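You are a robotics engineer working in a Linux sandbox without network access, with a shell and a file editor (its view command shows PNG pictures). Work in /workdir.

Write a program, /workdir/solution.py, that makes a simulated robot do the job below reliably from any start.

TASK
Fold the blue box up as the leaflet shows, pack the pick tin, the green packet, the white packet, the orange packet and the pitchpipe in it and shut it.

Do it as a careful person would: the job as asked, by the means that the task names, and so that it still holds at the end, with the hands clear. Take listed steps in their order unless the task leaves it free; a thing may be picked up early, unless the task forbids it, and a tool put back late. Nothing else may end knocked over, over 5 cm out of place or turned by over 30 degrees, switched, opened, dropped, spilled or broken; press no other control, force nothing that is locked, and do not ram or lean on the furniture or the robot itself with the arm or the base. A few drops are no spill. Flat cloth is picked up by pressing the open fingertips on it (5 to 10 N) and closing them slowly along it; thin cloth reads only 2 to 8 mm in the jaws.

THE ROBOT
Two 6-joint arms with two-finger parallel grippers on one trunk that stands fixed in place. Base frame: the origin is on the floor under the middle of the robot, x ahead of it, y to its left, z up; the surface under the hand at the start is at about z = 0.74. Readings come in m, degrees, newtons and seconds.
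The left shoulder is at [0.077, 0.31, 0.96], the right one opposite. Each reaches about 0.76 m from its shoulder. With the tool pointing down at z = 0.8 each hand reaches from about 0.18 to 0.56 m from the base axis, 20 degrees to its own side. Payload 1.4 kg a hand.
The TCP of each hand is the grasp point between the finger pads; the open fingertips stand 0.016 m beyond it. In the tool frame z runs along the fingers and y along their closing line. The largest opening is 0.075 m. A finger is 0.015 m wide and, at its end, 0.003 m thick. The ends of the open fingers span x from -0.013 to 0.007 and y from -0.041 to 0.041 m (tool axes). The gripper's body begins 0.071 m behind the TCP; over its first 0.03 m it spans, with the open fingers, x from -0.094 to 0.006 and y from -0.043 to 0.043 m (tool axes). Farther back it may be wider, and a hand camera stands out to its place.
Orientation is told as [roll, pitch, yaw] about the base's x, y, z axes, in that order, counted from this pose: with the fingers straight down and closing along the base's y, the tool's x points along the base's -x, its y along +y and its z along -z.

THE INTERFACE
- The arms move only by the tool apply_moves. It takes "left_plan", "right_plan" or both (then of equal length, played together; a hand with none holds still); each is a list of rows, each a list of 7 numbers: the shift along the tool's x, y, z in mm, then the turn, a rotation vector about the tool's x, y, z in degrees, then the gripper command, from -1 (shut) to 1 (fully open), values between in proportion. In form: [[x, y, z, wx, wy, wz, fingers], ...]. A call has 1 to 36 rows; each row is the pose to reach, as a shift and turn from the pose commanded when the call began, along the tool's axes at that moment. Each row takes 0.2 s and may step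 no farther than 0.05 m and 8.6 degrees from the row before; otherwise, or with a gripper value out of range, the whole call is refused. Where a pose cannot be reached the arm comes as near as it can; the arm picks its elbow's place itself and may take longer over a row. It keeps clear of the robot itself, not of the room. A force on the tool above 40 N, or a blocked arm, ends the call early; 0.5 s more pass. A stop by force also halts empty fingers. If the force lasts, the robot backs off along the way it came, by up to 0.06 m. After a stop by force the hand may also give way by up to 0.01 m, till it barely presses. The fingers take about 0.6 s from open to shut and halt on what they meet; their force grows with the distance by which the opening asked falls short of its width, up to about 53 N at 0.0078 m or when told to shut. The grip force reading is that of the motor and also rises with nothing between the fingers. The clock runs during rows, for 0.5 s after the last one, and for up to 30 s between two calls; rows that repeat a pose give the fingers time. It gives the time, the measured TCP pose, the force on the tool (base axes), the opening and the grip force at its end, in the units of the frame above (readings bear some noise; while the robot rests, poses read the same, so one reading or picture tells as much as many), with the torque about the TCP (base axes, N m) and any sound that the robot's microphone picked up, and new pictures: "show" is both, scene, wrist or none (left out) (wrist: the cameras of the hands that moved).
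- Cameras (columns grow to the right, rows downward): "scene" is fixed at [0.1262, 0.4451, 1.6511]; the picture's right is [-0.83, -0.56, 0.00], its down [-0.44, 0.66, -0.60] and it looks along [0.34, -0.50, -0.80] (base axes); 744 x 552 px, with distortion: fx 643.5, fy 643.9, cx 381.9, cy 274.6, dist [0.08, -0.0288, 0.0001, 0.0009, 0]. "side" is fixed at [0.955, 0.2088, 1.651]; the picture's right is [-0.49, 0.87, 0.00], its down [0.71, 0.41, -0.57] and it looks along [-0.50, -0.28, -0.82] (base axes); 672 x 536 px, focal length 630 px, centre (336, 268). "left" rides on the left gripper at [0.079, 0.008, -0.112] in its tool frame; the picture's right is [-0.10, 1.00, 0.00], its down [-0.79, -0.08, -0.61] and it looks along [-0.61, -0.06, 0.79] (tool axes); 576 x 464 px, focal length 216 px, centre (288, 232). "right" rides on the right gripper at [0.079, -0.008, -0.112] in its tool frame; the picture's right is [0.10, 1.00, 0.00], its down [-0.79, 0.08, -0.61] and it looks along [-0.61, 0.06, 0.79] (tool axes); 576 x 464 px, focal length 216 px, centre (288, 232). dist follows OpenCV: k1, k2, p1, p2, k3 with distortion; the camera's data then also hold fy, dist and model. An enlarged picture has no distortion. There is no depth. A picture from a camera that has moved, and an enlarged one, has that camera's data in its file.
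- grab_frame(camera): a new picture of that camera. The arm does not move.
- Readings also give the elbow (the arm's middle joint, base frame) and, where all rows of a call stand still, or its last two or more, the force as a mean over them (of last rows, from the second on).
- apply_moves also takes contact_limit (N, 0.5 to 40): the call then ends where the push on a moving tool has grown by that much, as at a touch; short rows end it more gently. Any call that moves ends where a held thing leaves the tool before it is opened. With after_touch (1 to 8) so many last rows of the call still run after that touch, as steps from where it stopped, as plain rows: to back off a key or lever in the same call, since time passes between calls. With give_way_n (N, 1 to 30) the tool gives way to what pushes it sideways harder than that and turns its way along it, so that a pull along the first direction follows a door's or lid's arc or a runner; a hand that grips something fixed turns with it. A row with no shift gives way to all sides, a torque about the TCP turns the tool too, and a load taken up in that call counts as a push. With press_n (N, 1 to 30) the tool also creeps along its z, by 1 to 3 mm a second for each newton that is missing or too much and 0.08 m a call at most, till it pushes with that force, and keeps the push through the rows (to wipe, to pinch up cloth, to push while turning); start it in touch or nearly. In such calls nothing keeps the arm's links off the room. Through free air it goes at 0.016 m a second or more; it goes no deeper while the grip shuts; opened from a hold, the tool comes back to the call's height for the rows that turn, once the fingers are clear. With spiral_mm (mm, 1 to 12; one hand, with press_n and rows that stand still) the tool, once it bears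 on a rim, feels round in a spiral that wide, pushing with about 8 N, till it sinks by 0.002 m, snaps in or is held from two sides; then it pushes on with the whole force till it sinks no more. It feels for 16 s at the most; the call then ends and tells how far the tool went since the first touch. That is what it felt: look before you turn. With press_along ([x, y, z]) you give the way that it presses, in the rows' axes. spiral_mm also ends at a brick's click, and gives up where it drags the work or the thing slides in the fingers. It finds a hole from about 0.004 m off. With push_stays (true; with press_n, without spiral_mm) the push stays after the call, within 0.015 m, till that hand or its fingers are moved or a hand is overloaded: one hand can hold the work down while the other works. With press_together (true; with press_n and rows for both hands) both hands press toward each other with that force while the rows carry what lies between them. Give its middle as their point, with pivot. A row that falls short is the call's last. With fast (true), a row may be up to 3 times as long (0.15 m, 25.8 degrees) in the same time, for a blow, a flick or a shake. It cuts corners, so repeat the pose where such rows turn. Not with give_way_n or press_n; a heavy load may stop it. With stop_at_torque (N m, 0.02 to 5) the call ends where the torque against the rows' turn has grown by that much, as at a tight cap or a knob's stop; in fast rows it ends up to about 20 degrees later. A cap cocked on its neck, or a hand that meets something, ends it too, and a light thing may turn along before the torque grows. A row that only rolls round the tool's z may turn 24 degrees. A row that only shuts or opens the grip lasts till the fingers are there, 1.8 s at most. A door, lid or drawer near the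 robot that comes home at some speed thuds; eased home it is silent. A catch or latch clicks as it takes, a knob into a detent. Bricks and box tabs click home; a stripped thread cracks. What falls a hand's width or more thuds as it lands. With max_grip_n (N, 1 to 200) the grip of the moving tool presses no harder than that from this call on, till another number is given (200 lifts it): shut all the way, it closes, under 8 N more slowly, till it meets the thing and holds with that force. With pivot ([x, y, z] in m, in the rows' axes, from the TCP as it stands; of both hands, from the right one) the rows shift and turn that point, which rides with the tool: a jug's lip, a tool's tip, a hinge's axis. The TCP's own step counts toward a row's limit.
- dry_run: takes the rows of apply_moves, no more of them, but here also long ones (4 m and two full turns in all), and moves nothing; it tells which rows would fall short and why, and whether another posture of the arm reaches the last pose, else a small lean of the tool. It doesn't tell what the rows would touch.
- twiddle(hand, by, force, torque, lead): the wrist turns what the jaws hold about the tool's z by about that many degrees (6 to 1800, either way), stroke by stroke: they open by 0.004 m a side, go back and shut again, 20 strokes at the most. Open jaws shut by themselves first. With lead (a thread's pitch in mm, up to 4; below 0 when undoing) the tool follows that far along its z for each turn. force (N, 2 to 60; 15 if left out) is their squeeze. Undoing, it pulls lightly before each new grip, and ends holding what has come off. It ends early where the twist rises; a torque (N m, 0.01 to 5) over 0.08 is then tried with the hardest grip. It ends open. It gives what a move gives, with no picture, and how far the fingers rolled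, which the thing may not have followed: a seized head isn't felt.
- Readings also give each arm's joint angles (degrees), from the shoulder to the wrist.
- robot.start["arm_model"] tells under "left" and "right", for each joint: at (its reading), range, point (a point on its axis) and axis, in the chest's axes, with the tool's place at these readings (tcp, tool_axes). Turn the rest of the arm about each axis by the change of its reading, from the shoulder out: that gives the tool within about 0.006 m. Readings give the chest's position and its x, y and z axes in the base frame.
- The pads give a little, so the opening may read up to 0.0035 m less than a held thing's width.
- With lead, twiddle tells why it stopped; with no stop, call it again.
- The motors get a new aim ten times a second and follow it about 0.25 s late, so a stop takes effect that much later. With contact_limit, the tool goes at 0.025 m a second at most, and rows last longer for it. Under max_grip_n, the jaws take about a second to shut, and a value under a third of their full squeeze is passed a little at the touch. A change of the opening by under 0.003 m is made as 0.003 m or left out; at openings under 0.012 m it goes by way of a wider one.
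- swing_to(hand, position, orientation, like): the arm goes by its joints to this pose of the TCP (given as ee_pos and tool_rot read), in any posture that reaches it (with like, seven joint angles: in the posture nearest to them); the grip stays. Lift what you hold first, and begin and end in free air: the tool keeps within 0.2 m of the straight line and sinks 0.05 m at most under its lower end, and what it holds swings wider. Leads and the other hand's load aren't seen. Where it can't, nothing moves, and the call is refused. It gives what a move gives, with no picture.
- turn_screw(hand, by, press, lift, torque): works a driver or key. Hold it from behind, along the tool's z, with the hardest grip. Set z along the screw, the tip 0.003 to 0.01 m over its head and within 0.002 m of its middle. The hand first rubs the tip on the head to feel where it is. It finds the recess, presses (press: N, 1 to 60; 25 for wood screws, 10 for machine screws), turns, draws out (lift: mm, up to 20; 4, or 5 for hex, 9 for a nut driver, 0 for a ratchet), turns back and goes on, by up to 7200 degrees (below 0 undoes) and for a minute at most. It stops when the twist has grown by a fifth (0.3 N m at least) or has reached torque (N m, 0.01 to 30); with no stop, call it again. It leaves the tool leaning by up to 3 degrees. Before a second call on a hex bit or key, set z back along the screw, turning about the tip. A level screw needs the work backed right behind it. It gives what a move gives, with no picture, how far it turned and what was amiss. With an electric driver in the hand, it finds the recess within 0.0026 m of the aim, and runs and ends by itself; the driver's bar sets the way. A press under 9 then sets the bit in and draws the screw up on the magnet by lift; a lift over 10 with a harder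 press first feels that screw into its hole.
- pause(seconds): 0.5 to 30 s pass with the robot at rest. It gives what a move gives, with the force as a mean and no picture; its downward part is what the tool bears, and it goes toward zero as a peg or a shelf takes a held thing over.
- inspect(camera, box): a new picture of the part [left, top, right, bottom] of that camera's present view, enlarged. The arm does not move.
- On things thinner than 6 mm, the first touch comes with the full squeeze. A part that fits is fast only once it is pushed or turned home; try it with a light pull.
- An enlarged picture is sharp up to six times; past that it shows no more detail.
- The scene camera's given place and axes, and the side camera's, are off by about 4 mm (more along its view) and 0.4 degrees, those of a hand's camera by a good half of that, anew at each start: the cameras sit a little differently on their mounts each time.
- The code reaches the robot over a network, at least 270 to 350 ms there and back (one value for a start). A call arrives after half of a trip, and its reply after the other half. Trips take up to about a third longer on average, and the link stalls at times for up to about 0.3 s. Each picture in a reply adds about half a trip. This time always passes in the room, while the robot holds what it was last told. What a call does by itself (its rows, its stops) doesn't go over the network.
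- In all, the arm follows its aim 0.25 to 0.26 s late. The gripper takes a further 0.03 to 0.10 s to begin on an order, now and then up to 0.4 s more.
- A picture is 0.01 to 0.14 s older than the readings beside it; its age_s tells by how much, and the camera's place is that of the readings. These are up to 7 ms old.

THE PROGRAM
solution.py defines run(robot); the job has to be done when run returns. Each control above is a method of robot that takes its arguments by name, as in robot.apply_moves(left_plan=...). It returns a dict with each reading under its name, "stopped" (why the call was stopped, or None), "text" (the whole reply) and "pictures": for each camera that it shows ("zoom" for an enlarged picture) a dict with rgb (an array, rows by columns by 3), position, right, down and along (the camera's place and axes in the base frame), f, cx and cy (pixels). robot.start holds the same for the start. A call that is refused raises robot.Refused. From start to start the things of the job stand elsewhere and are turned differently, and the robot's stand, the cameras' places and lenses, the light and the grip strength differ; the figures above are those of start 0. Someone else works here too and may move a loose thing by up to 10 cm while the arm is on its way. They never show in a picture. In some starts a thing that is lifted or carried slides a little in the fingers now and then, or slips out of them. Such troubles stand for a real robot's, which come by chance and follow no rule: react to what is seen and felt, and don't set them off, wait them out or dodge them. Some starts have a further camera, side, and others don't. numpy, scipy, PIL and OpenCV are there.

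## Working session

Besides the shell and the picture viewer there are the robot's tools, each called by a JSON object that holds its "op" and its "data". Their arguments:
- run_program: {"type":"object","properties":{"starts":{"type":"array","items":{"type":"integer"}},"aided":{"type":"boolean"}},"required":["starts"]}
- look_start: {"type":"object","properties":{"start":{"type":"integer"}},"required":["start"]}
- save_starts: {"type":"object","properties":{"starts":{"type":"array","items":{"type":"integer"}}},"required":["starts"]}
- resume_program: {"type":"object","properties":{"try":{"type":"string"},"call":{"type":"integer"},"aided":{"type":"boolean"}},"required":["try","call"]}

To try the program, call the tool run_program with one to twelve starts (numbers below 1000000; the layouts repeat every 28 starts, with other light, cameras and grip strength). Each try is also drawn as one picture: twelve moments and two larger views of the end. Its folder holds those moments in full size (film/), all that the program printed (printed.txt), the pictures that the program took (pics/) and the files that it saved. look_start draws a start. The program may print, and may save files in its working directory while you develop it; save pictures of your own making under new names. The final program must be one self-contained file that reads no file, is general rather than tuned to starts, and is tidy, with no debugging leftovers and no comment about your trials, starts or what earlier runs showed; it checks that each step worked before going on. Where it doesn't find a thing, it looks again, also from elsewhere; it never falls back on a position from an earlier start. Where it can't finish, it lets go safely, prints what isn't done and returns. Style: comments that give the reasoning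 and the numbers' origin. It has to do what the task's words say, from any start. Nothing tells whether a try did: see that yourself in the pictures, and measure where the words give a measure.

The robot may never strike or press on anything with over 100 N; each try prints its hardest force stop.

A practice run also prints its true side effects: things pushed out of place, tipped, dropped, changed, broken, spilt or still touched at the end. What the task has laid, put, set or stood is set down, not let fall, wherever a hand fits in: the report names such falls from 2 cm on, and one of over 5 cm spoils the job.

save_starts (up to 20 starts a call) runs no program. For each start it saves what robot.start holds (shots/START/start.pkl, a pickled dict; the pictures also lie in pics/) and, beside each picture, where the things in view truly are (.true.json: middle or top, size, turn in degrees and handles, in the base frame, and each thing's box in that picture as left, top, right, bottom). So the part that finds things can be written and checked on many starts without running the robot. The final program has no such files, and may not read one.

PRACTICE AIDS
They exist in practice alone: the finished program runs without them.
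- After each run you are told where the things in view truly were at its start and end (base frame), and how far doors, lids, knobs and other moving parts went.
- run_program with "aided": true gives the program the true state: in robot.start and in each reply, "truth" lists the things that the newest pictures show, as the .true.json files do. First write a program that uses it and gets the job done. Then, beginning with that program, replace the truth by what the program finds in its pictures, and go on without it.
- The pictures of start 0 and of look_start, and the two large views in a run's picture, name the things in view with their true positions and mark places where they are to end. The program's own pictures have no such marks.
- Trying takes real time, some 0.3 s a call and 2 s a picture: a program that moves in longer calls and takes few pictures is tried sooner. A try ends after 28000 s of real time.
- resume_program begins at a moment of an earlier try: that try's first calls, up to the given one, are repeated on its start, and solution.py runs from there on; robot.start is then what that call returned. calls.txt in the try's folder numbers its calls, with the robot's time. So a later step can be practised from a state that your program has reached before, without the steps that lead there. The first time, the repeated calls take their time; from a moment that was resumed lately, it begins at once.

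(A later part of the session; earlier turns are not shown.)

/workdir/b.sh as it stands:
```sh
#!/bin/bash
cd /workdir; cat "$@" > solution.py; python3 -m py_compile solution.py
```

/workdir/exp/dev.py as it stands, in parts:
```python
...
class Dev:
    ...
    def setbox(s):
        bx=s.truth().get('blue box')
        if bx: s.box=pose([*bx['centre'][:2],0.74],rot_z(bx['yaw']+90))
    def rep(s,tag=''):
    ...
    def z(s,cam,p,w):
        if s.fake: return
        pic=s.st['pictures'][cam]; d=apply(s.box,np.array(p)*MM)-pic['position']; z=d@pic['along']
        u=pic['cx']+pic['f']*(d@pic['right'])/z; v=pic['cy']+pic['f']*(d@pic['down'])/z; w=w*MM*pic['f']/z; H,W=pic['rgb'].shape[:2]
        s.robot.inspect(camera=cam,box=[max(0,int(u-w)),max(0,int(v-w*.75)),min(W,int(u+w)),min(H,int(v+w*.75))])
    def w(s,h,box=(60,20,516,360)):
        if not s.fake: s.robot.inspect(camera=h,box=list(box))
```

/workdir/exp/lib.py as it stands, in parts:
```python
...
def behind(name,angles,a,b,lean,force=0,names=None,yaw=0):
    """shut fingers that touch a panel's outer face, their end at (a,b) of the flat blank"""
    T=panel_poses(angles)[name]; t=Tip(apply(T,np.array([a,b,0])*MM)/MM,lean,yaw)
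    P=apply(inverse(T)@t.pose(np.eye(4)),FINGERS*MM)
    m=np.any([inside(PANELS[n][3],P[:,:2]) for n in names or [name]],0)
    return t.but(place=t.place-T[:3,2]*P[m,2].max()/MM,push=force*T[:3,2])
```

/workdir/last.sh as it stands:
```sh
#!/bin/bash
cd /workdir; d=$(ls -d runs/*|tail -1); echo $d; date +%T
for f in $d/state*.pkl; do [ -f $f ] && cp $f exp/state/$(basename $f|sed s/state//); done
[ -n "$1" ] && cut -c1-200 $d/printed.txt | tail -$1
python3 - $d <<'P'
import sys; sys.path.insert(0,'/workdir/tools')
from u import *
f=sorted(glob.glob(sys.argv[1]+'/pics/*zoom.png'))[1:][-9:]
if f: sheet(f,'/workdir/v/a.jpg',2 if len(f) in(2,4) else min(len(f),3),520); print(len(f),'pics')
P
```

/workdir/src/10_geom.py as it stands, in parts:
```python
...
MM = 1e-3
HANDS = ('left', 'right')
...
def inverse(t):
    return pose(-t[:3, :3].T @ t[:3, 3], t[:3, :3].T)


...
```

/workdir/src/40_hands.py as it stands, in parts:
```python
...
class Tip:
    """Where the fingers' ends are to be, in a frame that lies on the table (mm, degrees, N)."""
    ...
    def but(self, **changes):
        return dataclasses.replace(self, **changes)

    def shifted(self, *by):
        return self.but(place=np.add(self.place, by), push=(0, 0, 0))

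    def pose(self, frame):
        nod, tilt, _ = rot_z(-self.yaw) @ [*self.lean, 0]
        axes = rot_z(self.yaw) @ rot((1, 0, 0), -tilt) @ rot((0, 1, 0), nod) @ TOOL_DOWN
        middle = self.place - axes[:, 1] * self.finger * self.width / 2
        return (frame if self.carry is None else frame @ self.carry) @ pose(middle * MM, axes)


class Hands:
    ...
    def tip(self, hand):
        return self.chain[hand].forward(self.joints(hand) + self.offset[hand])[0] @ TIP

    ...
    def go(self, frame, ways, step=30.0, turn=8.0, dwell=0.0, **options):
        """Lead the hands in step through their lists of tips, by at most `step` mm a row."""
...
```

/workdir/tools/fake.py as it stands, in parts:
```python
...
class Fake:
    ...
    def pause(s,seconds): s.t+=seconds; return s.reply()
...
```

View /workdir/v/a.jpg

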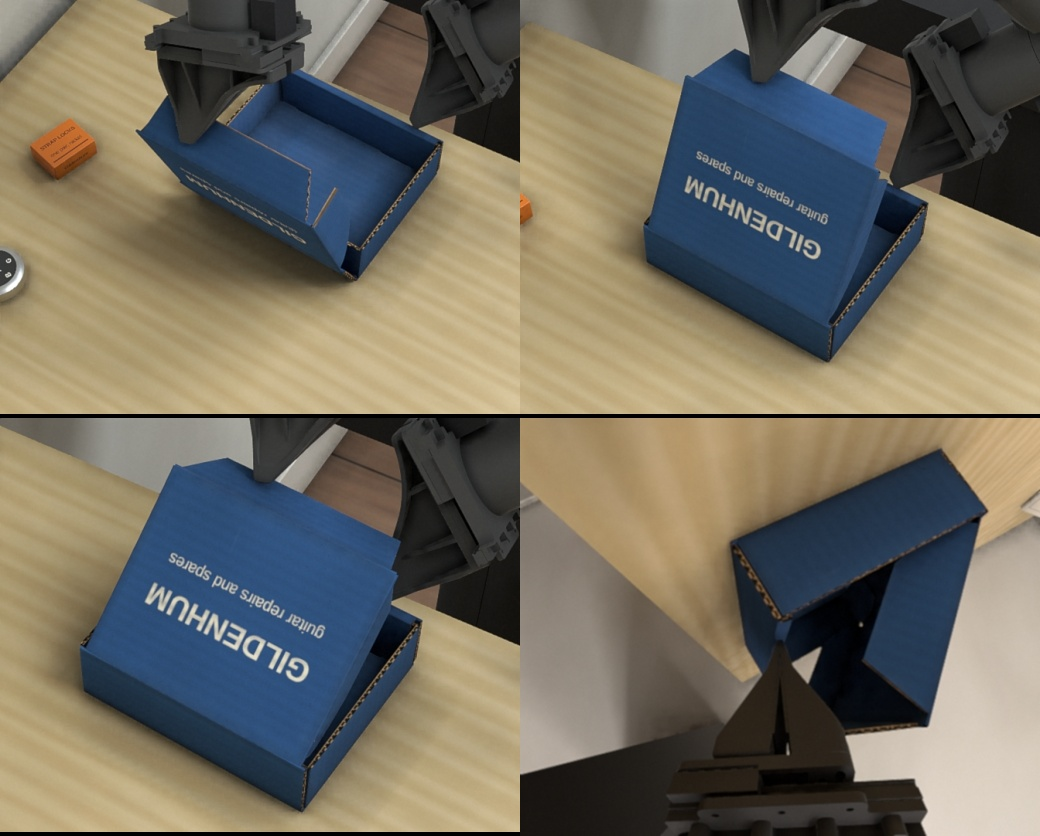

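```bash
cd /workdir
cat > exp/s12.py <<'E'
def hook(bk,ld,fl,r,nod,f=1.5,b=-35,L=-18):
    return behind('flap',{'back':bk,'lid':ld,'flap':fl},251.5+r,b,(nod,L),f,yaw=90)
def run(robot):
    d=Dev(robot,184); H=d.hands; d.setbox(); d.rep('start')
    h=Tip((-68,55,50),(-33,40),-80)
    if d.fake: d.go(right=hook(90,52,74,22,-32,2),left=h); d.rep('init')
    d.go('left off',step=15,left=[h,h.shifted(-8,8,15),h.shifted(-10,70,35)]); d.z('side',(0,0,60),170)
    d.go('k7',step=8,right=hook(90,60,72,22,-34,2))
    t=Tip((79,-15,30),(0,32),0)
    d.go('round',left=[Tip((0,150,90),(-15,35),-40),Tip((105,110,80),(0,32),0),t.shifted(20,30,40),t.shifted(12,0,0)])
    d.go('stop',step=6,left=[t.but(push=(-2,0,0))]); d.z('side',(0,0,60),170)
    d.go('sweep',step=6,right=[hook(90,63,85,21,-36,4),hook(90,66,98,20,-38,7),hook(90,68,106,20,-40,9)],left=[t.but(push=(-3,0,0)),t.but(push=(-6,0,0)),t.but(push=(-8,0,0))]); d.z('scene',(-30,0,60),120); d.w('right')
    d.go('in',step=4,right=[hook(90,72,104,19,-40,9),hook(90,77,100,18,-40,8)]); d.z('side',(0,0,60),170); d.w('right')
E
./b.sh src/10_geom.py src/20_box.py src/40_hands.py exp/dev.py exp/lib.py exp/s12.py && python3 tools/fake.py "[((.357,-.098,-4),(0,0))]"
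```

```text
(0.357, -0.098, -4) (0, 0)
  4s init hands:18 [l body r body at [-78  26 212]]
  6s left off hands:24 [l body r body at [-149   28  189]]
  time 18
```

{"op": "resume_program", "data": {"try": "runs/053_start0", "call": 184, "aided": true}}

```text
start 0: the program ran to its end; ended at 432 s after 12 calls; force stops 0; side effects: spares box lid is still touched; picture: runs/054_start0/film.png
truly, at the start (base frame, m): blue box middle [0.43, -0.06, 0.741], turned -85.0 degrees; pick tin middle [0.619, 0.153, 0.748], turned -83.0 degrees; blue box inside top [0.432, -0.06, 0.743], turned -85.0 degrees; green packet middle [0.54, 0.152, 0.749], turned 97.0 degrees; white packet middle [0.37, 0.199, 0.748], turned 78.0 degrees; orange packet middle [0.446, -0.323, 0.75], turned 163.0 degrees; pitchpipe middle [0.589, -0.294, 0.748], turned -115.0 degrees; hand brush middle [0.405, 0.385, 0.889], turned -88.0 degrees; blue box right front ear middle [0.344, -0.178, 0.741], turned to -0.0 degrees (shut 90.0, open 0.0); blue box wall top middle [0.309, -0.071, 0.741], turned to -0.0 degrees (shut 90.0, open 0.0); blue box inner wall middle [0.282, -0.074, 0.741], turned to 0.0 degrees (shut 90.0, open 0.0); blue box front wall middle [0.336, -0.069, 0.741], turned to -0.0 degrees (shut 90.0, open 0.0); blue box right side middle [0.441, -0.169, 0.741], turned to 0.0 degrees (shut 90.0, open 0.0); sponge middle [0.402, 0.675, 0.866]; blue box left front ear middle [0.323, 0.041, 0.741], turned to -0.0 degrees (shut 90.0, open 0.0); blue box left side middle [0.42, 0.05, 0.741], turned to 0.0 degrees (shut 90.0, open 0.0)
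truly, at the end (base frame, m): blue box middle [0.329, -0.113, 0.741], turned -81.0 degrees; pick tin middle [0.619, 0.153, 0.748], turned -83.0 degrees; blue box inside top [0.331, -0.113, 0.743], turned -81.0 degrees; green packet middle [0.54, 0.152, 0.749], turned 97.0 degrees; white packet middle [0.37, 0.199, 0.748], turned 78.0 degrees; orange packet middle [0.446, -0.323, 0.75], turned 163.0 degrees; pitchpipe middle [0.589, -0.294, 0.748], turned -115.0 degrees; blue box back wall middle [0.404, -0.101, 0.765], turned to 78.7 degrees (shut 90.0, open 0.0); blue box wall top middle [0.261, -0.125, 0.789], turned to 80.0 degrees (shut 90.0, open 0.0); blue box right back ear middle [0.406, -0.162, 0.766], turned to 90.0 degrees (shut 90.0, open 0.0); blue box inner wall middle [0.265, -0.124, 0.767], turned to 99.0 degrees (shut 90.0, open 0.0); blue box front wall middle [0.258, -0.125, 0.765], turned to 89.5 degrees (shut 90.0, open 0.0); blue box left back ear middle [0.386, -0.042, 0.766], turned to 90.0 degrees (shut 90.0, open 0.0); blue box right front ear middle [0.271, -0.182, 0.766], turned to 89.6 degrees (shut 90.0, open 0.0); blue box lid middle [0.371, -0.106, 0.842], turned to 46.6 degrees (shut 90.0, open 0.0); blue box lid flap middle [0.314, -0.116, 0.897], turned to 53.0 degrees (shut 90.0, open 0.0)
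truly, parts that move: blue box right front ear turns from 90 (shut) to 0 (open) degrees: -0 at the start, -0 to 89.6 on the way, 89.6 at the end; blue box wall top turns from 90 (shut) to 0 (open) degrees: -0 at the start, -0 to 80 on the way, 80 at the end; blue box inner wall turns from 90 (shut) to 0 (open) degrees: 0 at the start, 0 to 102.4 on the way, 99 at the end; blue box front wall turns from 90 (shut) to 0 (open) degrees: -0 at the start, -0 to 90.1 on the way, 89.5 at the end; blue box right side turns from 90 (shut) to 0 (open) degrees: 0 at the start, 0 to 88.7 on the way, 88.7 at the end; blue box left front ear turns from 90 (shut) to 0 (open) degrees: -0 at the start, -0 to 89.6 on the way, 89.6 at the end; blue box left side turns from 90 (shut) to 0 (open) degrees: 0 at the start, 0 to 88.7 on the way, 88.7 at the end; blue box right lid wing turns from 90 (shut) to 0 (open) degrees: 26.2 at the start, 26.2 to 160.8 on the way, 91.4 at the end
184 start  l(-70,59,52)w0F(-2,2,11)  
   ! heard: click, click
185 left off  l(-78,125,84)w0F(0,-2,-2)  
187 k7  l(-78,125,84)w0F(1,-2,-2) r(-62,-33,103)w0F(0,0,2) box(4,-2,1)0/0  lid flap:63 lid:59
188 round  l(89,-14,28)w0F(4,-2,-1) r(-62,-34,103)w0F(0,0,3) box(4,-3,1)0/0  back:90
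189 stop  l(79,-14,25)w0F(9,-3,-2) r(-62,-35,102)w0F(-1,-1,2) box(0,-3,1)1/0  lid flap:72
191 sweep  l(62,-19,27)w0F(3,-2,-1) r(-49,-38,88)w0F(0,0,2) box(-26,-17,1)12/0  back:79 lid flap:53 lid:47
194 in  l(61,-19,27)w0F(3,-2,0) r(-53,-37,70)w0F(0,-1,3) box(-27,-17,1)13/0
```

```bash
cd /workdir && ./last.sh
```

```text
runs/054_start0
15:17:53
5 pics
```

View /workdir/v/a.jpg

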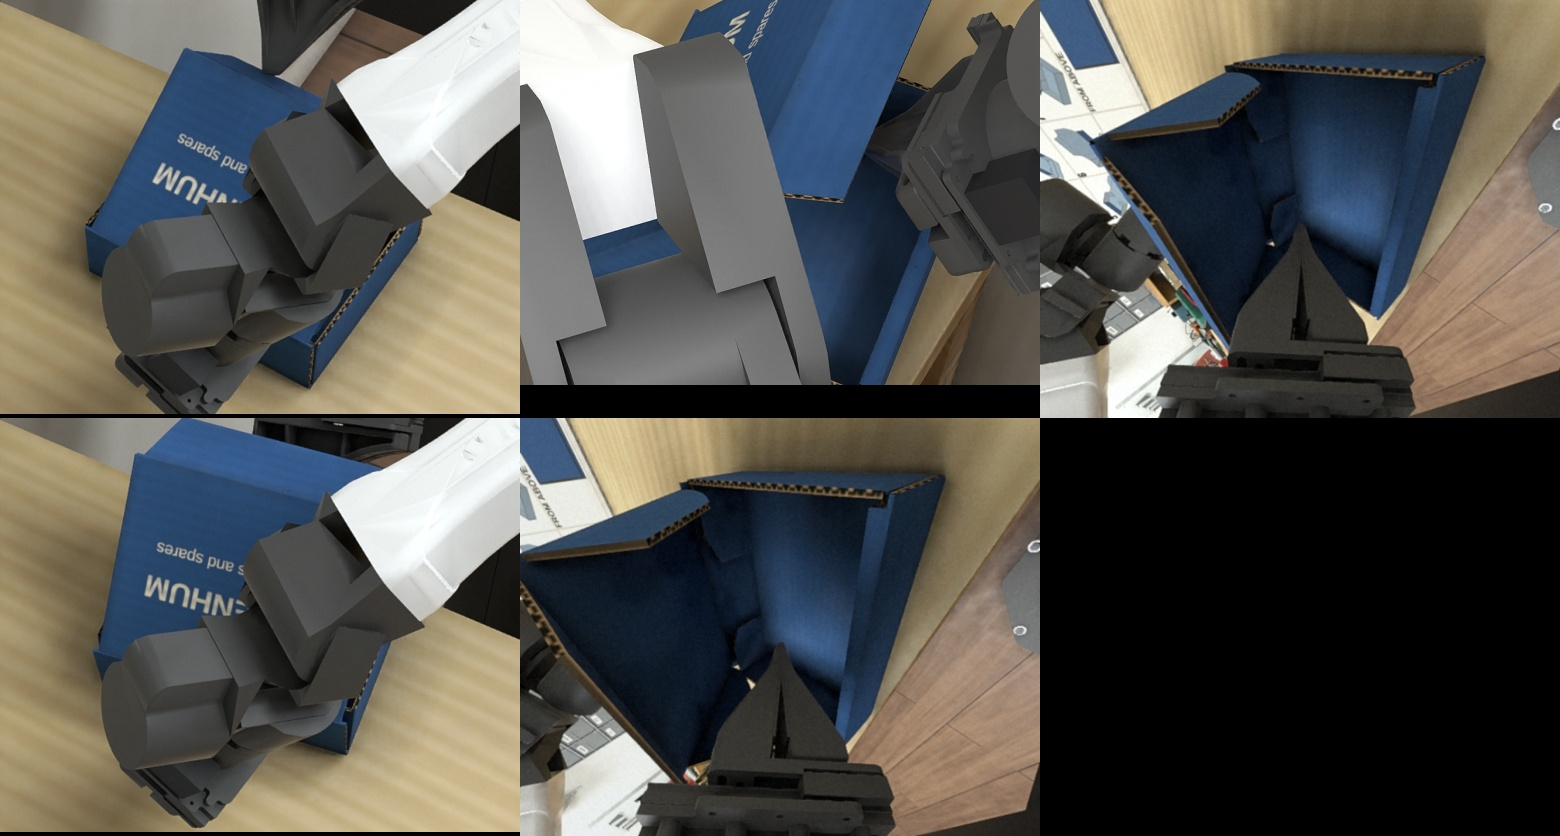

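```bash
cd /workdir && cat > exp/s12.py <<'E'
def hook(bk,ld,fl,r,nod,f=0,b=-35,L=-18):
    return behind('flap',{'back':bk,'lid':ld,'flap':fl},251.5+r,b,(nod,L),f,yaw=90)
TRIM={h:np.zeros(3) for h in HANDS}
def tr(d,tag,n=1,step=6,**ways):
    H=d.hands
    for k in range(n):
        d.go(tag if k==n-1 else None,step=step,**{h:[t.but(place=t.place+TRIM[h]) for t in (w if k==0 else w[-1:])] for h,w in ways.items()})
        for h,w in ways.items():
            e=(inverse(d.box)@w[-1].pose(d.box))[:3,3]-(inverse(d.box)@H.tip(h))[:3,3]
            TRIM[h]=np.clip(TRIM[h]+e/MM*0.8,-12,12)
    print('   trim',{h:TRIM[h].round(1) for h in ways})
def run(robot):
    d=Dev(robot,184); H=d.hands; d.setbox(); d.rep('start')
    h=Tip((-68,55,50),(-33,40),-80)
    if d.fake: d.go(right=hook(90,52,74,22,-32,2),left=h); d.rep('init')
    d.go('left off',step=15,left=[h,h.shifted(-8,8,15),h.shifted(-10,70,35)])
    d.go('k7',step=8,right=hook(90,60,70,22,-34,1))
    t=Tip((82,-45,24),(-6,30),0,60)
    d.go('round',left=[Tip((0,150,90),(-15,35),-40,30),Tip((105,110,80),(-6,30),0,60),t.shifted(20,30,50),t.shifted(12,0,0)]); d.setbox()
    tr(d,'stop',2,left=[t],right=[hook(90,61,75,22,-34)]); d.z('side',(0,0,60),170)
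    tr(d,'s1',1,left=[t],right=[hook(90,64,90,22,-36)])
    tr(d,'s2',2,left=[t],right=[hook(90,67,106,22,-38)]); d.z('scene',(-30,0,60),120); d.w('right')
    K=hook(90,79,102,20,-40)
    tr(d,'in',1,4,left=[t],right=[hook(90,72,105,21,-40),K]); d.z('side',(0,0,60),170); d.w('right')
    d.go('off',step=6,right=[K.shifted(-8,0,2),K.shifted(-20,0,10)],left=t); robot.pause(seconds=2); d.rep('wait'); d.w('right')
    P=Tip((-50,-10,52),(-25,-12),90)
    d.go('over',right=[K.shifted(-25,0,45),P.shifted(0,0,45)])
    d.go('press',step=5,dwell=2,right=[P,P.but(push=(0,0,-10))]); d.w('right')
    d.go('up',step=10,right=[P,P.shifted(0,0,50)]); d.w('right')
    d.go('clear',step=15,left=[t.shifted(15,0,0),t.shifted(20,30,80),Tip((50,150,130),(-10,20),0,60)],right=[Tip((0,-150,130),(-15,-15),45)]); robot.pause(seconds=10); d.rep('end'); d.z('side',(0,0,30),130)
E
./b.sh src/10_geom.py src/20_box.py src/40_hands.py exp/dev.py exp/lib.py exp/s12.py && python3 tools/fake.py "[((.357,-.098,-4),(0,0))]" | grep -v trim
```

```text
(0.357, -0.098, -4) (0, 0)
  4s init hands:18 [l body r body at [-78  26 212]]
  6s left off hands:24 [l body r body at [-149   28  189]]
  27s over hands:22 [l cam r finger at [-54   6 116]]
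  32s press hands:13 [l cam r body at [-47  -1 152]]
  35s up hands:13 [l cam r body at [-47  -1 152]]
  41s clear hands:14 [l cam r finger at [-41   0 171]]
  time 51
```

{"op": "resume_program", "data": {"try": "runs/053_start0", "call": 184, "aided": true}}

```text
start 0: the program ran to its end; ended at 469 s after 25 calls; force stops 0; side effects: none; picture: runs/055_start0/film.png
truly, at the start (base frame, m): blue box middle [0.43, -0.06, 0.741], turned -85.0 degrees; pick tin middle [0.619, 0.153, 0.748], turned -83.0 degrees; blue box inside top [0.432, -0.06, 0.743], turned -85.0 degrees; green packet middle [0.54, 0.152, 0.749], turned 97.0 degrees; white packet middle [0.37, 0.199, 0.748], turned 78.0 degrees; orange packet middle [0.446, -0.323, 0.75], turned 163.0 degrees; pitchpipe middle [0.589, -0.294, 0.748], turned -115.0 degrees; hand brush middle [0.405, 0.385, 0.889], turned -88.0 degrees; blue box right front ear middle [0.344, -0.178, 0.741], turned to -0.0 degrees (shut 90.0, open 0.0); blue box wall top middle [0.309, -0.071, 0.741], turned to -0.0 degrees (shut 90.0, open 0.0); blue box inner wall middle [0.282, -0.074, 0.741], turned to 0.0 degrees (shut 90.0, open 0.0); blue box front wall middle [0.336, -0.069, 0.741], turned to -0.0 degrees (shut 90.0, open 0.0); blue box right side middle [0.441, -0.169, 0.741], turned to 0.0 degrees (shut 90.0, open 0.0); sponge middle [0.402, 0.675, 0.866]; blue box left front ear middle [0.323, 0.041, 0.741], turned to -0.0 degrees (shut 90.0, open 0.0); blue box left side middle [0.42, 0.05, 0.741], turned to 0.0 degrees (shut 90.0, open 0.0)
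truly, at the end (base frame, m): blue box middle [0.312, -0.152, 0.741], turned -54.0 degrees; pick tin middle [0.619, 0.153, 0.748], turned -83.0 degrees; blue box inside top [0.314, -0.151, 0.743], turned -54.0 degrees; green packet middle [0.54, 0.152, 0.749], turned 97.0 degrees; white packet middle [0.37, 0.199, 0.748], turned 78.0 degrees; orange packet middle [0.446, -0.323, 0.75], turned 163.0 degrees; pitchpipe middle [0.589, -0.294, 0.748], turned -115.0 degrees; blue box left lid wing middle [0.342, -0.032, 0.848], turned to 97.6 degrees (shut 90.0, open 0.0); blue box right side middle [0.364, -0.222, 0.765], turned to 88.7 degrees (shut 90.0, open 0.0); blue box right front ear middle [0.292, -0.239, 0.766], turned to 89.6 degrees (shut 90.0, open 0.0); blue box lid flap middle [0.414, -0.078, 0.927], turned to -4.7 degrees (shut 90.0, open 0.0); blue box right lid wing middle [0.437, -0.161, 0.848], turned to 91.3 degrees (shut 90.0, open 0.0); blue box lid middle [0.403, -0.086, 0.843], turned to 33.2 degrees (shut 90.0, open 0.0); blue box wall top middle [0.257, -0.193, 0.789], turned to 80.0 degrees (shut 90.0, open 0.0); blue box inner wall middle [0.26, -0.19, 0.767], turned to 99.0 degrees (shut 90.0, open 0.0); blue box front wall middle [0.255, -0.195, 0.765], turned to 89.5 degrees (shut 90.0, open 0.0)
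truly, parts that move: blue box right front ear turns from 90 (shut) to 0 (open) degrees: -0 at the start, -0 to 89.6 on the way, 89.6 at the end; blue box wall top turns from 90 (shut) to 0 (open) degrees: -0 at the start, -0 to 80 on the way, 80 at the end; blue box inner wall turns from 90 (shut) to 0 (open) degrees: 0 at the start, 0 to 99.2 on the way, 99 at the end; blue box front wall turns from 90 (shut) to 0 (open) degrees: -0 at the start, -0 to 90 on the way, 89.5 at the end; blue box right side turns from 90 (shut) to 0 (open) degrees: 0 at the start, 0 to 88.7 on the way, 88.7 at the end; blue box left front ear turns from 90 (shut) to 0 (open) degrees: -0 at the start, -0 to 90.4 on the way, 89.6 at the end; blue box left side turns from 90 (shut) to 0 (open) degrees: 0 at the start, 0 to 88.7 on the way, 88.7 at the end; blue box lid flap turns from 90 (shut) to 0 (open) degrees: 61.4 at the start, -4.7 to 83.6 on the way, -4.7 at the end
184 start  l(-70,59,52)w0F(-2,2,11)  
   ! heard: click, click
185 left off  l(-78,125,84)w0F(0,-2,-2)  
186 k7  l(-78,125,84)w0F(1,-2,-2) r(-62,-33,105)w0F(0,0,2) box(3,-2,1)0/0  lid flap:63 lid:58
187 round  l(93,-43,25)w60F(2,0,1) r(-62,-34,105)w0F(-1,-1,3) box(3,-2,1)0/0  back:90
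189 stop  l(83,-44,22)w60F(8,-4,-2) r(-63,-37,100)w0F(-4,-3,1) box(-2,-2,1)2/0  lid flap:73
   trim {'left': array([-3.8, -3.1,  4.1]), 'right': array([2.3, 1.2, 0.7])}
191 s1  l(83,-44,22)w60F(3,1,-3) r(-63,-37,88)w0F(-1,-2,3) box(-2,-3,1)2/0  lid flap:84 lid:62
   trim {'left': array([-4.5, -3.5,  5.5]), 'right': array([3.6, 2.7, 1.5])}
193 s2  l(81,-47,25)w60F(4,-1,-1) r(-58,-35,79)w0F(-4,0,-1) box(-5,-5,2)5/0  lid flap:64 lid:54
   trim {'left': array([-3.2, -0.7,  4. ]), 'right': array([4.4, 2.3, 3.2])}
196 in  l(80,-45,25)w60F(5,-3,-2) r(-60,-33,58)w0F(1,0,2) box(-7,-4,1)5/0  lid flap:53
   trim {'left': array([-1.9, -0.3,  3.3]), 'right': array([1.8, 0.5, 0.5])}
199 off  l(81,-45,24)w60F(-5,4,2) r(-84,-34,63)w0F(2,0,-4) box(-8,-5,1)5/0  back:89
199 wait  l(81,-45,24)w60F(-5,4,2) r(-84,-34,63)w0F(2,0,-4) box(-8,-5,1)5/0 
201 over  l(84,-44,25)w60F(0,4,3) r(-63,-20,91)w0F(-5,-6,0) box(-6,-1,1)6/0  lid flap:67 back:85 lid:57
202 press  l(84,-44,25)w60F(0,3,2) r(-61,-14,44)w0F(0,1,2) box(-5,1,1)4/0  lid flap:76 lid:59
204 up  l(85,-45,25)w60F(2,2,3) r(-58,-15,96)w0F(-3,-1,-3) box(-4,-0,1)5/0  lid flap:2
206 clear  box(-44,-55,1)40/0  lid flap:-5 lid:33
206 end  box(-44,-55,1)40/0
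```

```bash
cd /workdir && ./last.sh
```

```text
runs/055_start0
15:21:00
8 pics
```

View /workdir/v/a.jpg

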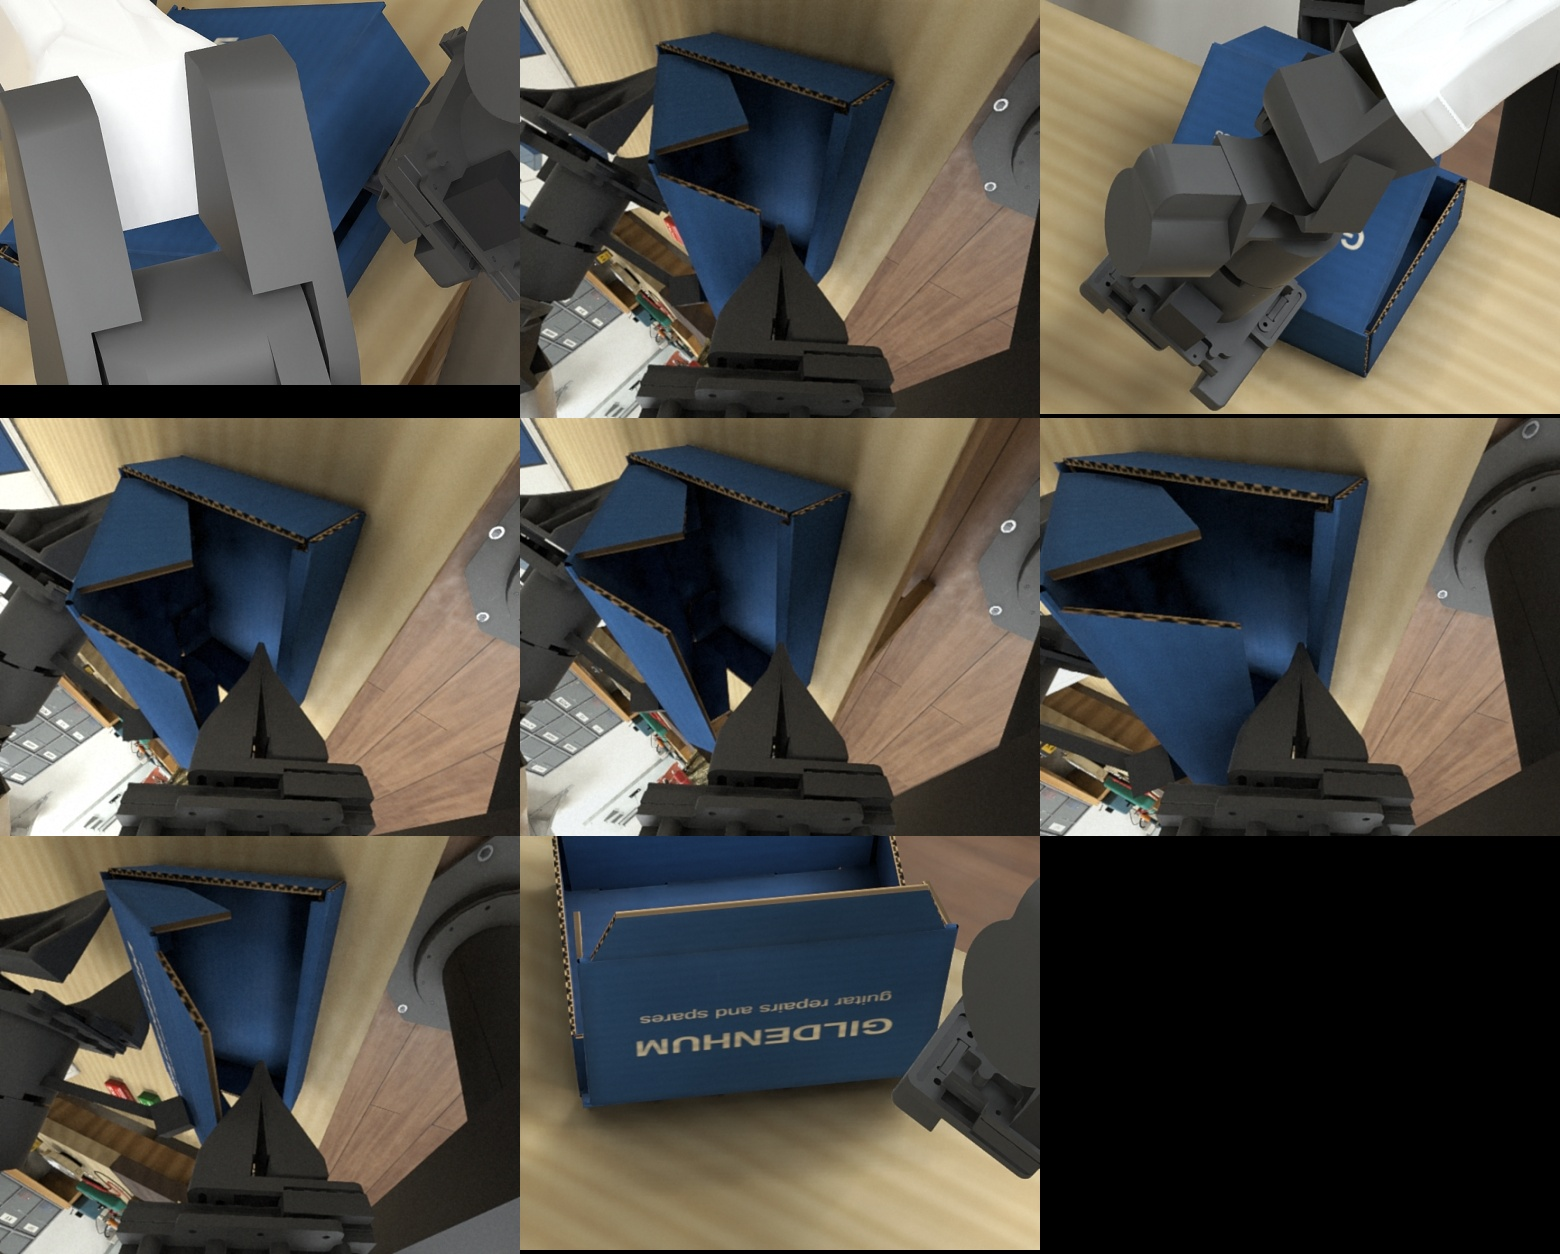

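```bash
cd /workdir && python3 - <<'E'
s=open('exp/s12.py').read()
i=s.index('def run')
s=s[:i]+'''def run(robot):
    d=Dev(robot,176); H=d.hands; d.setbox(); d.rep('start'); r=16
    h=Tip((-68,55,51),(-33,40),-80)
    K=[hook(12,0,54,r,-24,0),hook(30,8,58,r,-24),hook(50,18,60,r,-24),hook(70,25,62,r,-24),hook(85,30,64,r,-26),hook(90,42,66,r,-30),hook(90,52,68,r,-32)]
    d.go('over',left=[Tip((60,120,130),(-15,20),-40),h.shifted(0,0,30)],right=[Tip((200,-100,110),(-24,-12),45),K[0].shifted(5,0,50)])
    d.go('held',step=8,left=[h,h.but(push=(0,0,-10))],right=[K[0].shifted(12,0,20),K[0].shifted(8,0,0)]); d.setbox()
    d.go('k6',step=15,right=K)
    d.go('left off',step=15,left=[h,h.shifted(-8,8,15),h.shifted(-10,70,35)])
    d.go('k7',step=8,right=hook(90,59,70,r,-34)); d.w('right',(140,60,440,330))
    t=Tip((84,-45,24),(-6,30),0,60)
    d.go('round',left=[Tip((0,150,90),(-15,35),-40,30),Tip((105,110,80),(-6,30),0,60),t.shifted(20,30,50),t.shifted(12,0,0)]); d.setbox()
    for k,(ld,fl,nod) in enumerate(((61,76,-34),(63,86,-36),(65,96,-38),(67,106,-40),(71,106,-42),(75,104,-44))):
        tr(d,f's{k}',1,left=[t],right=[hook(90,ld,fl,r,nod)]); d.w('right',(140,60,440,330))
'''
open('exp/s12.py','w').write(s)
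E
./b.sh src/10_geom.py src/20_box.py src/40_hands.py exp/dev.py exp/lib.py exp/s12.py && cp runs/053_start0/state176.pkl exp/state/176.pkl
```

```text
(no output)
```

{"op": "resume_program", "data": {"try": "runs/053_start0", "call": 176, "aided": true}}

```text
start 0: the program ran to its end; ended at 430 s after 19 calls; force stops 0; side effects: spares box flap is still touched; spares box back is still touched; picture: runs/056_start0/film.png
truly, at the start (base frame, m): blue box middle [0.43, -0.06, 0.741], turned -85.0 degrees; pick tin middle [0.619, 0.153, 0.748], turned -83.0 degrees; blue box inside top [0.432, -0.06, 0.743], turned -85.0 degrees; green packet middle [0.54, 0.152, 0.749], turned 97.0 degrees; white packet middle [0.37, 0.199, 0.748], turned 78.0 degrees; orange packet middle [0.446, -0.323, 0.75], turned 163.0 degrees; pitchpipe middle [0.589, -0.294, 0.748], turned -115.0 degrees; hand brush middle [0.405, 0.385, 0.889], turned -88.0 degrees; blue box right front ear middle [0.344, -0.178, 0.741], turned to -0.0 degrees (shut 90.0, open 0.0); blue box wall top middle [0.309, -0.071, 0.741], turned to -0.0 degrees (shut 90.0, open 0.0); blue box inner wall middle [0.282, -0.074, 0.741], turned to 0.0 degrees (shut 90.0, open 0.0); blue box front wall middle [0.336, -0.069, 0.741], turned to -0.0 degrees (shut 90.0, open 0.0); blue box right side middle [0.441, -0.169, 0.741], turned to 0.0 degrees (shut 90.0, open 0.0); sponge middle [0.402, 0.675, 0.866]; blue box left front ear middle [0.323, 0.041, 0.741], turned to -0.0 degrees (shut 90.0, open 0.0); blue box left side middle [0.42, 0.05, 0.741], turned to 0.0 degrees (shut 90.0, open 0.0)
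truly, at the end (base frame, m): blue box middle [0.361, -0.102, 0.742], turned -91.0 degrees; pick tin middle [0.619, 0.153, 0.748], turned -83.0 degrees; blue box inside top [0.363, -0.102, 0.743], turned -91.0 degrees; green packet middle [0.54, 0.152, 0.749], turned 97.0 degrees; white packet middle [0.37, 0.199, 0.748], turned 78.0 degrees; orange packet middle [0.446, -0.323, 0.75], turned 163.0 degrees; pitchpipe middle [0.589, -0.294, 0.748], turned -115.0 degrees; blue box lid flap middle [0.298, -0.101, 0.81], turned to 85.6 degrees (shut 90.0, open 0.0); blue box right back ear middle [0.428, -0.163, 0.766], turned to 90.0 degrees (shut 90.0, open 0.0); blue box wall top middle [0.293, -0.101, 0.789], turned to 78.4 degrees (shut 90.0, open 0.0); blue box back wall middle [0.432, -0.103, 0.765], turned to 90.4 degrees (shut 90.0, open 0.0); blue box inner wall middle [0.296, -0.101, 0.767], turned to 100.5 degrees (shut 90.0, open 0.0); blue box front wall middle [0.289, -0.101, 0.765], turned to 89.5 degrees (shut 90.0, open 0.0); blue box right front ear middle [0.292, -0.159, 0.766], turned to 89.6 degrees (shut 90.0, open 0.0); blue box lid middle [0.369, -0.102, 0.808], turned to 72.5 degrees (shut 90.0, open 0.0); blue box right lid wing middle [0.359, -0.183, 0.792], turned to 91.4 degrees (shut 90.0, open 0.0)
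truly, parts that move: blue box right front ear turns from 90 (shut) to 0 (open) degrees: -0 at the start, -0 to 89.6 on the way, 89.6 at the end; blue box wall top turns from 90 (shut) to 0 (open) degrees: -0 at the start, -0 to 78.4 on the way, 78.4 at the end; blue box inner wall turns from 90 (shut) to 0 (open) degrees: 0 at the start, 0 to 102.4 on the way, 100.5 at the end; blue box front wall turns from 90 (shut) to 0 (open) degrees: -0 at the start, -0 to 89.6 on the way, 89.5 at the end; blue box right side turns from 90 (shut) to 0 (open) degrees: 0 at the start, 0 to 88.6 on the way, 88.6 at the end; blue box left front ear turns from 90 (shut) to 0 (open) degrees: -0 at the start, -0 to -0 on the way, -0 at the end; blue box left side turns from 90 (shut) to 0 (open) degrees: 0 at the start, 0 to 88.6 on the way, 88.6 at the end; blue box right lid wing turns from 90 (shut) to 0 (open) degrees: 26.2 at the start, 26.2 to 160.8 on the way, 91.4 at the end
176 start  l(190,13,82)w0F(-1,0,-2) r(191,-109,87)w0F(-1,0,-2)  
177 over  l(-70,56,79)w0F(-1,0,2) r(311,-37,82)w0F(-8,-2,0)  
178 held  l(-68,54,53)w0F(0,0,8) r(314,-36,32)w0F(6,2,1) box(3,-3,1)1/0  top:77
179 k6  l(-70,58,53)w0F(-1,0,8)   lid flap:62 inner:101 lid:50
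180 left off  l(-78,125,85)w0F(2,-3,-2) box(3,-2,1)-1/0 
181 k7  l(-78,125,85)w0F(1,-2,-1) r(-56,-34,112)w0F(1,-2,2) box(3,-2,1)-1/0  lid:57
183 round  l(92,-44,24)w60F(3,-2,1) r(-56,-35,112)w0F(1,1,1) box(3,-2,1)-1/0  back:90
184 s0  l(86,-42,20)w60F(9,-5,-2) r(-60,-35,104)w0F(-1,-2,2)   lid flap:65 lid:60
   trim {'left': array([-1.7, -2.1,  3.4]), 'right': array([1.2, 0.1, 0. ])}
186 s1  l(85,-43,21)w60F(8,-4,-2) r(-61,-37,96)w0F(-2,-1,3) box(0,-1,1)2/0  lid flap:70 lid:62
   trim {'left': array([-2.9, -3.5,  5.6]), 'right': array([3.3, 1.7, 1.3])}
188 s2  l(85,-44,23)w60F(2,1,-3) r(-60,-37,89)w0F(-2,-2,4) box(0,-1,1)3/0  lid flap:80 lid:65
   trim {'left': array([-4. , -4. ,  6.7]), 'right': array([4.6, 3.7, 3.6])}
190 s3  l(86,-45,24)w60F(2,2,-3) r(-59,-37,85)w0F(-4,-3,4) box(1,-1,1)3/0  lid flap:83 lid:66
   trim {'left': array([-6. , -4.1,  6.7]), 'right': array([5.9, 5.6, 4. ])}
192 s4  l(87,-45,25)w60F(10,-2,-1) r(-59,-37,75)w0F(-3,-2,4) box(2,-1,1)4/0  lid flap:86 lid:70
   trim {'left': array([-8.3, -4.2,  5.9]), 'right': array([5.7, 7.2, 5.1])}
194 s5  l(87,-46,25)w60F(9,-3,-2) r(-60,-28,69)w0F(-2,0,4) box(2,-3,1)4/0  lid:73
   trim {'left': array([-10.6,  -3. ,   5. ]), 'right': array([5. , 1.9, 3.9])}
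```

```bash
cd /workdir && ./last.sh
```

```text
runs/056_start0
15:23:57
6 pics
```

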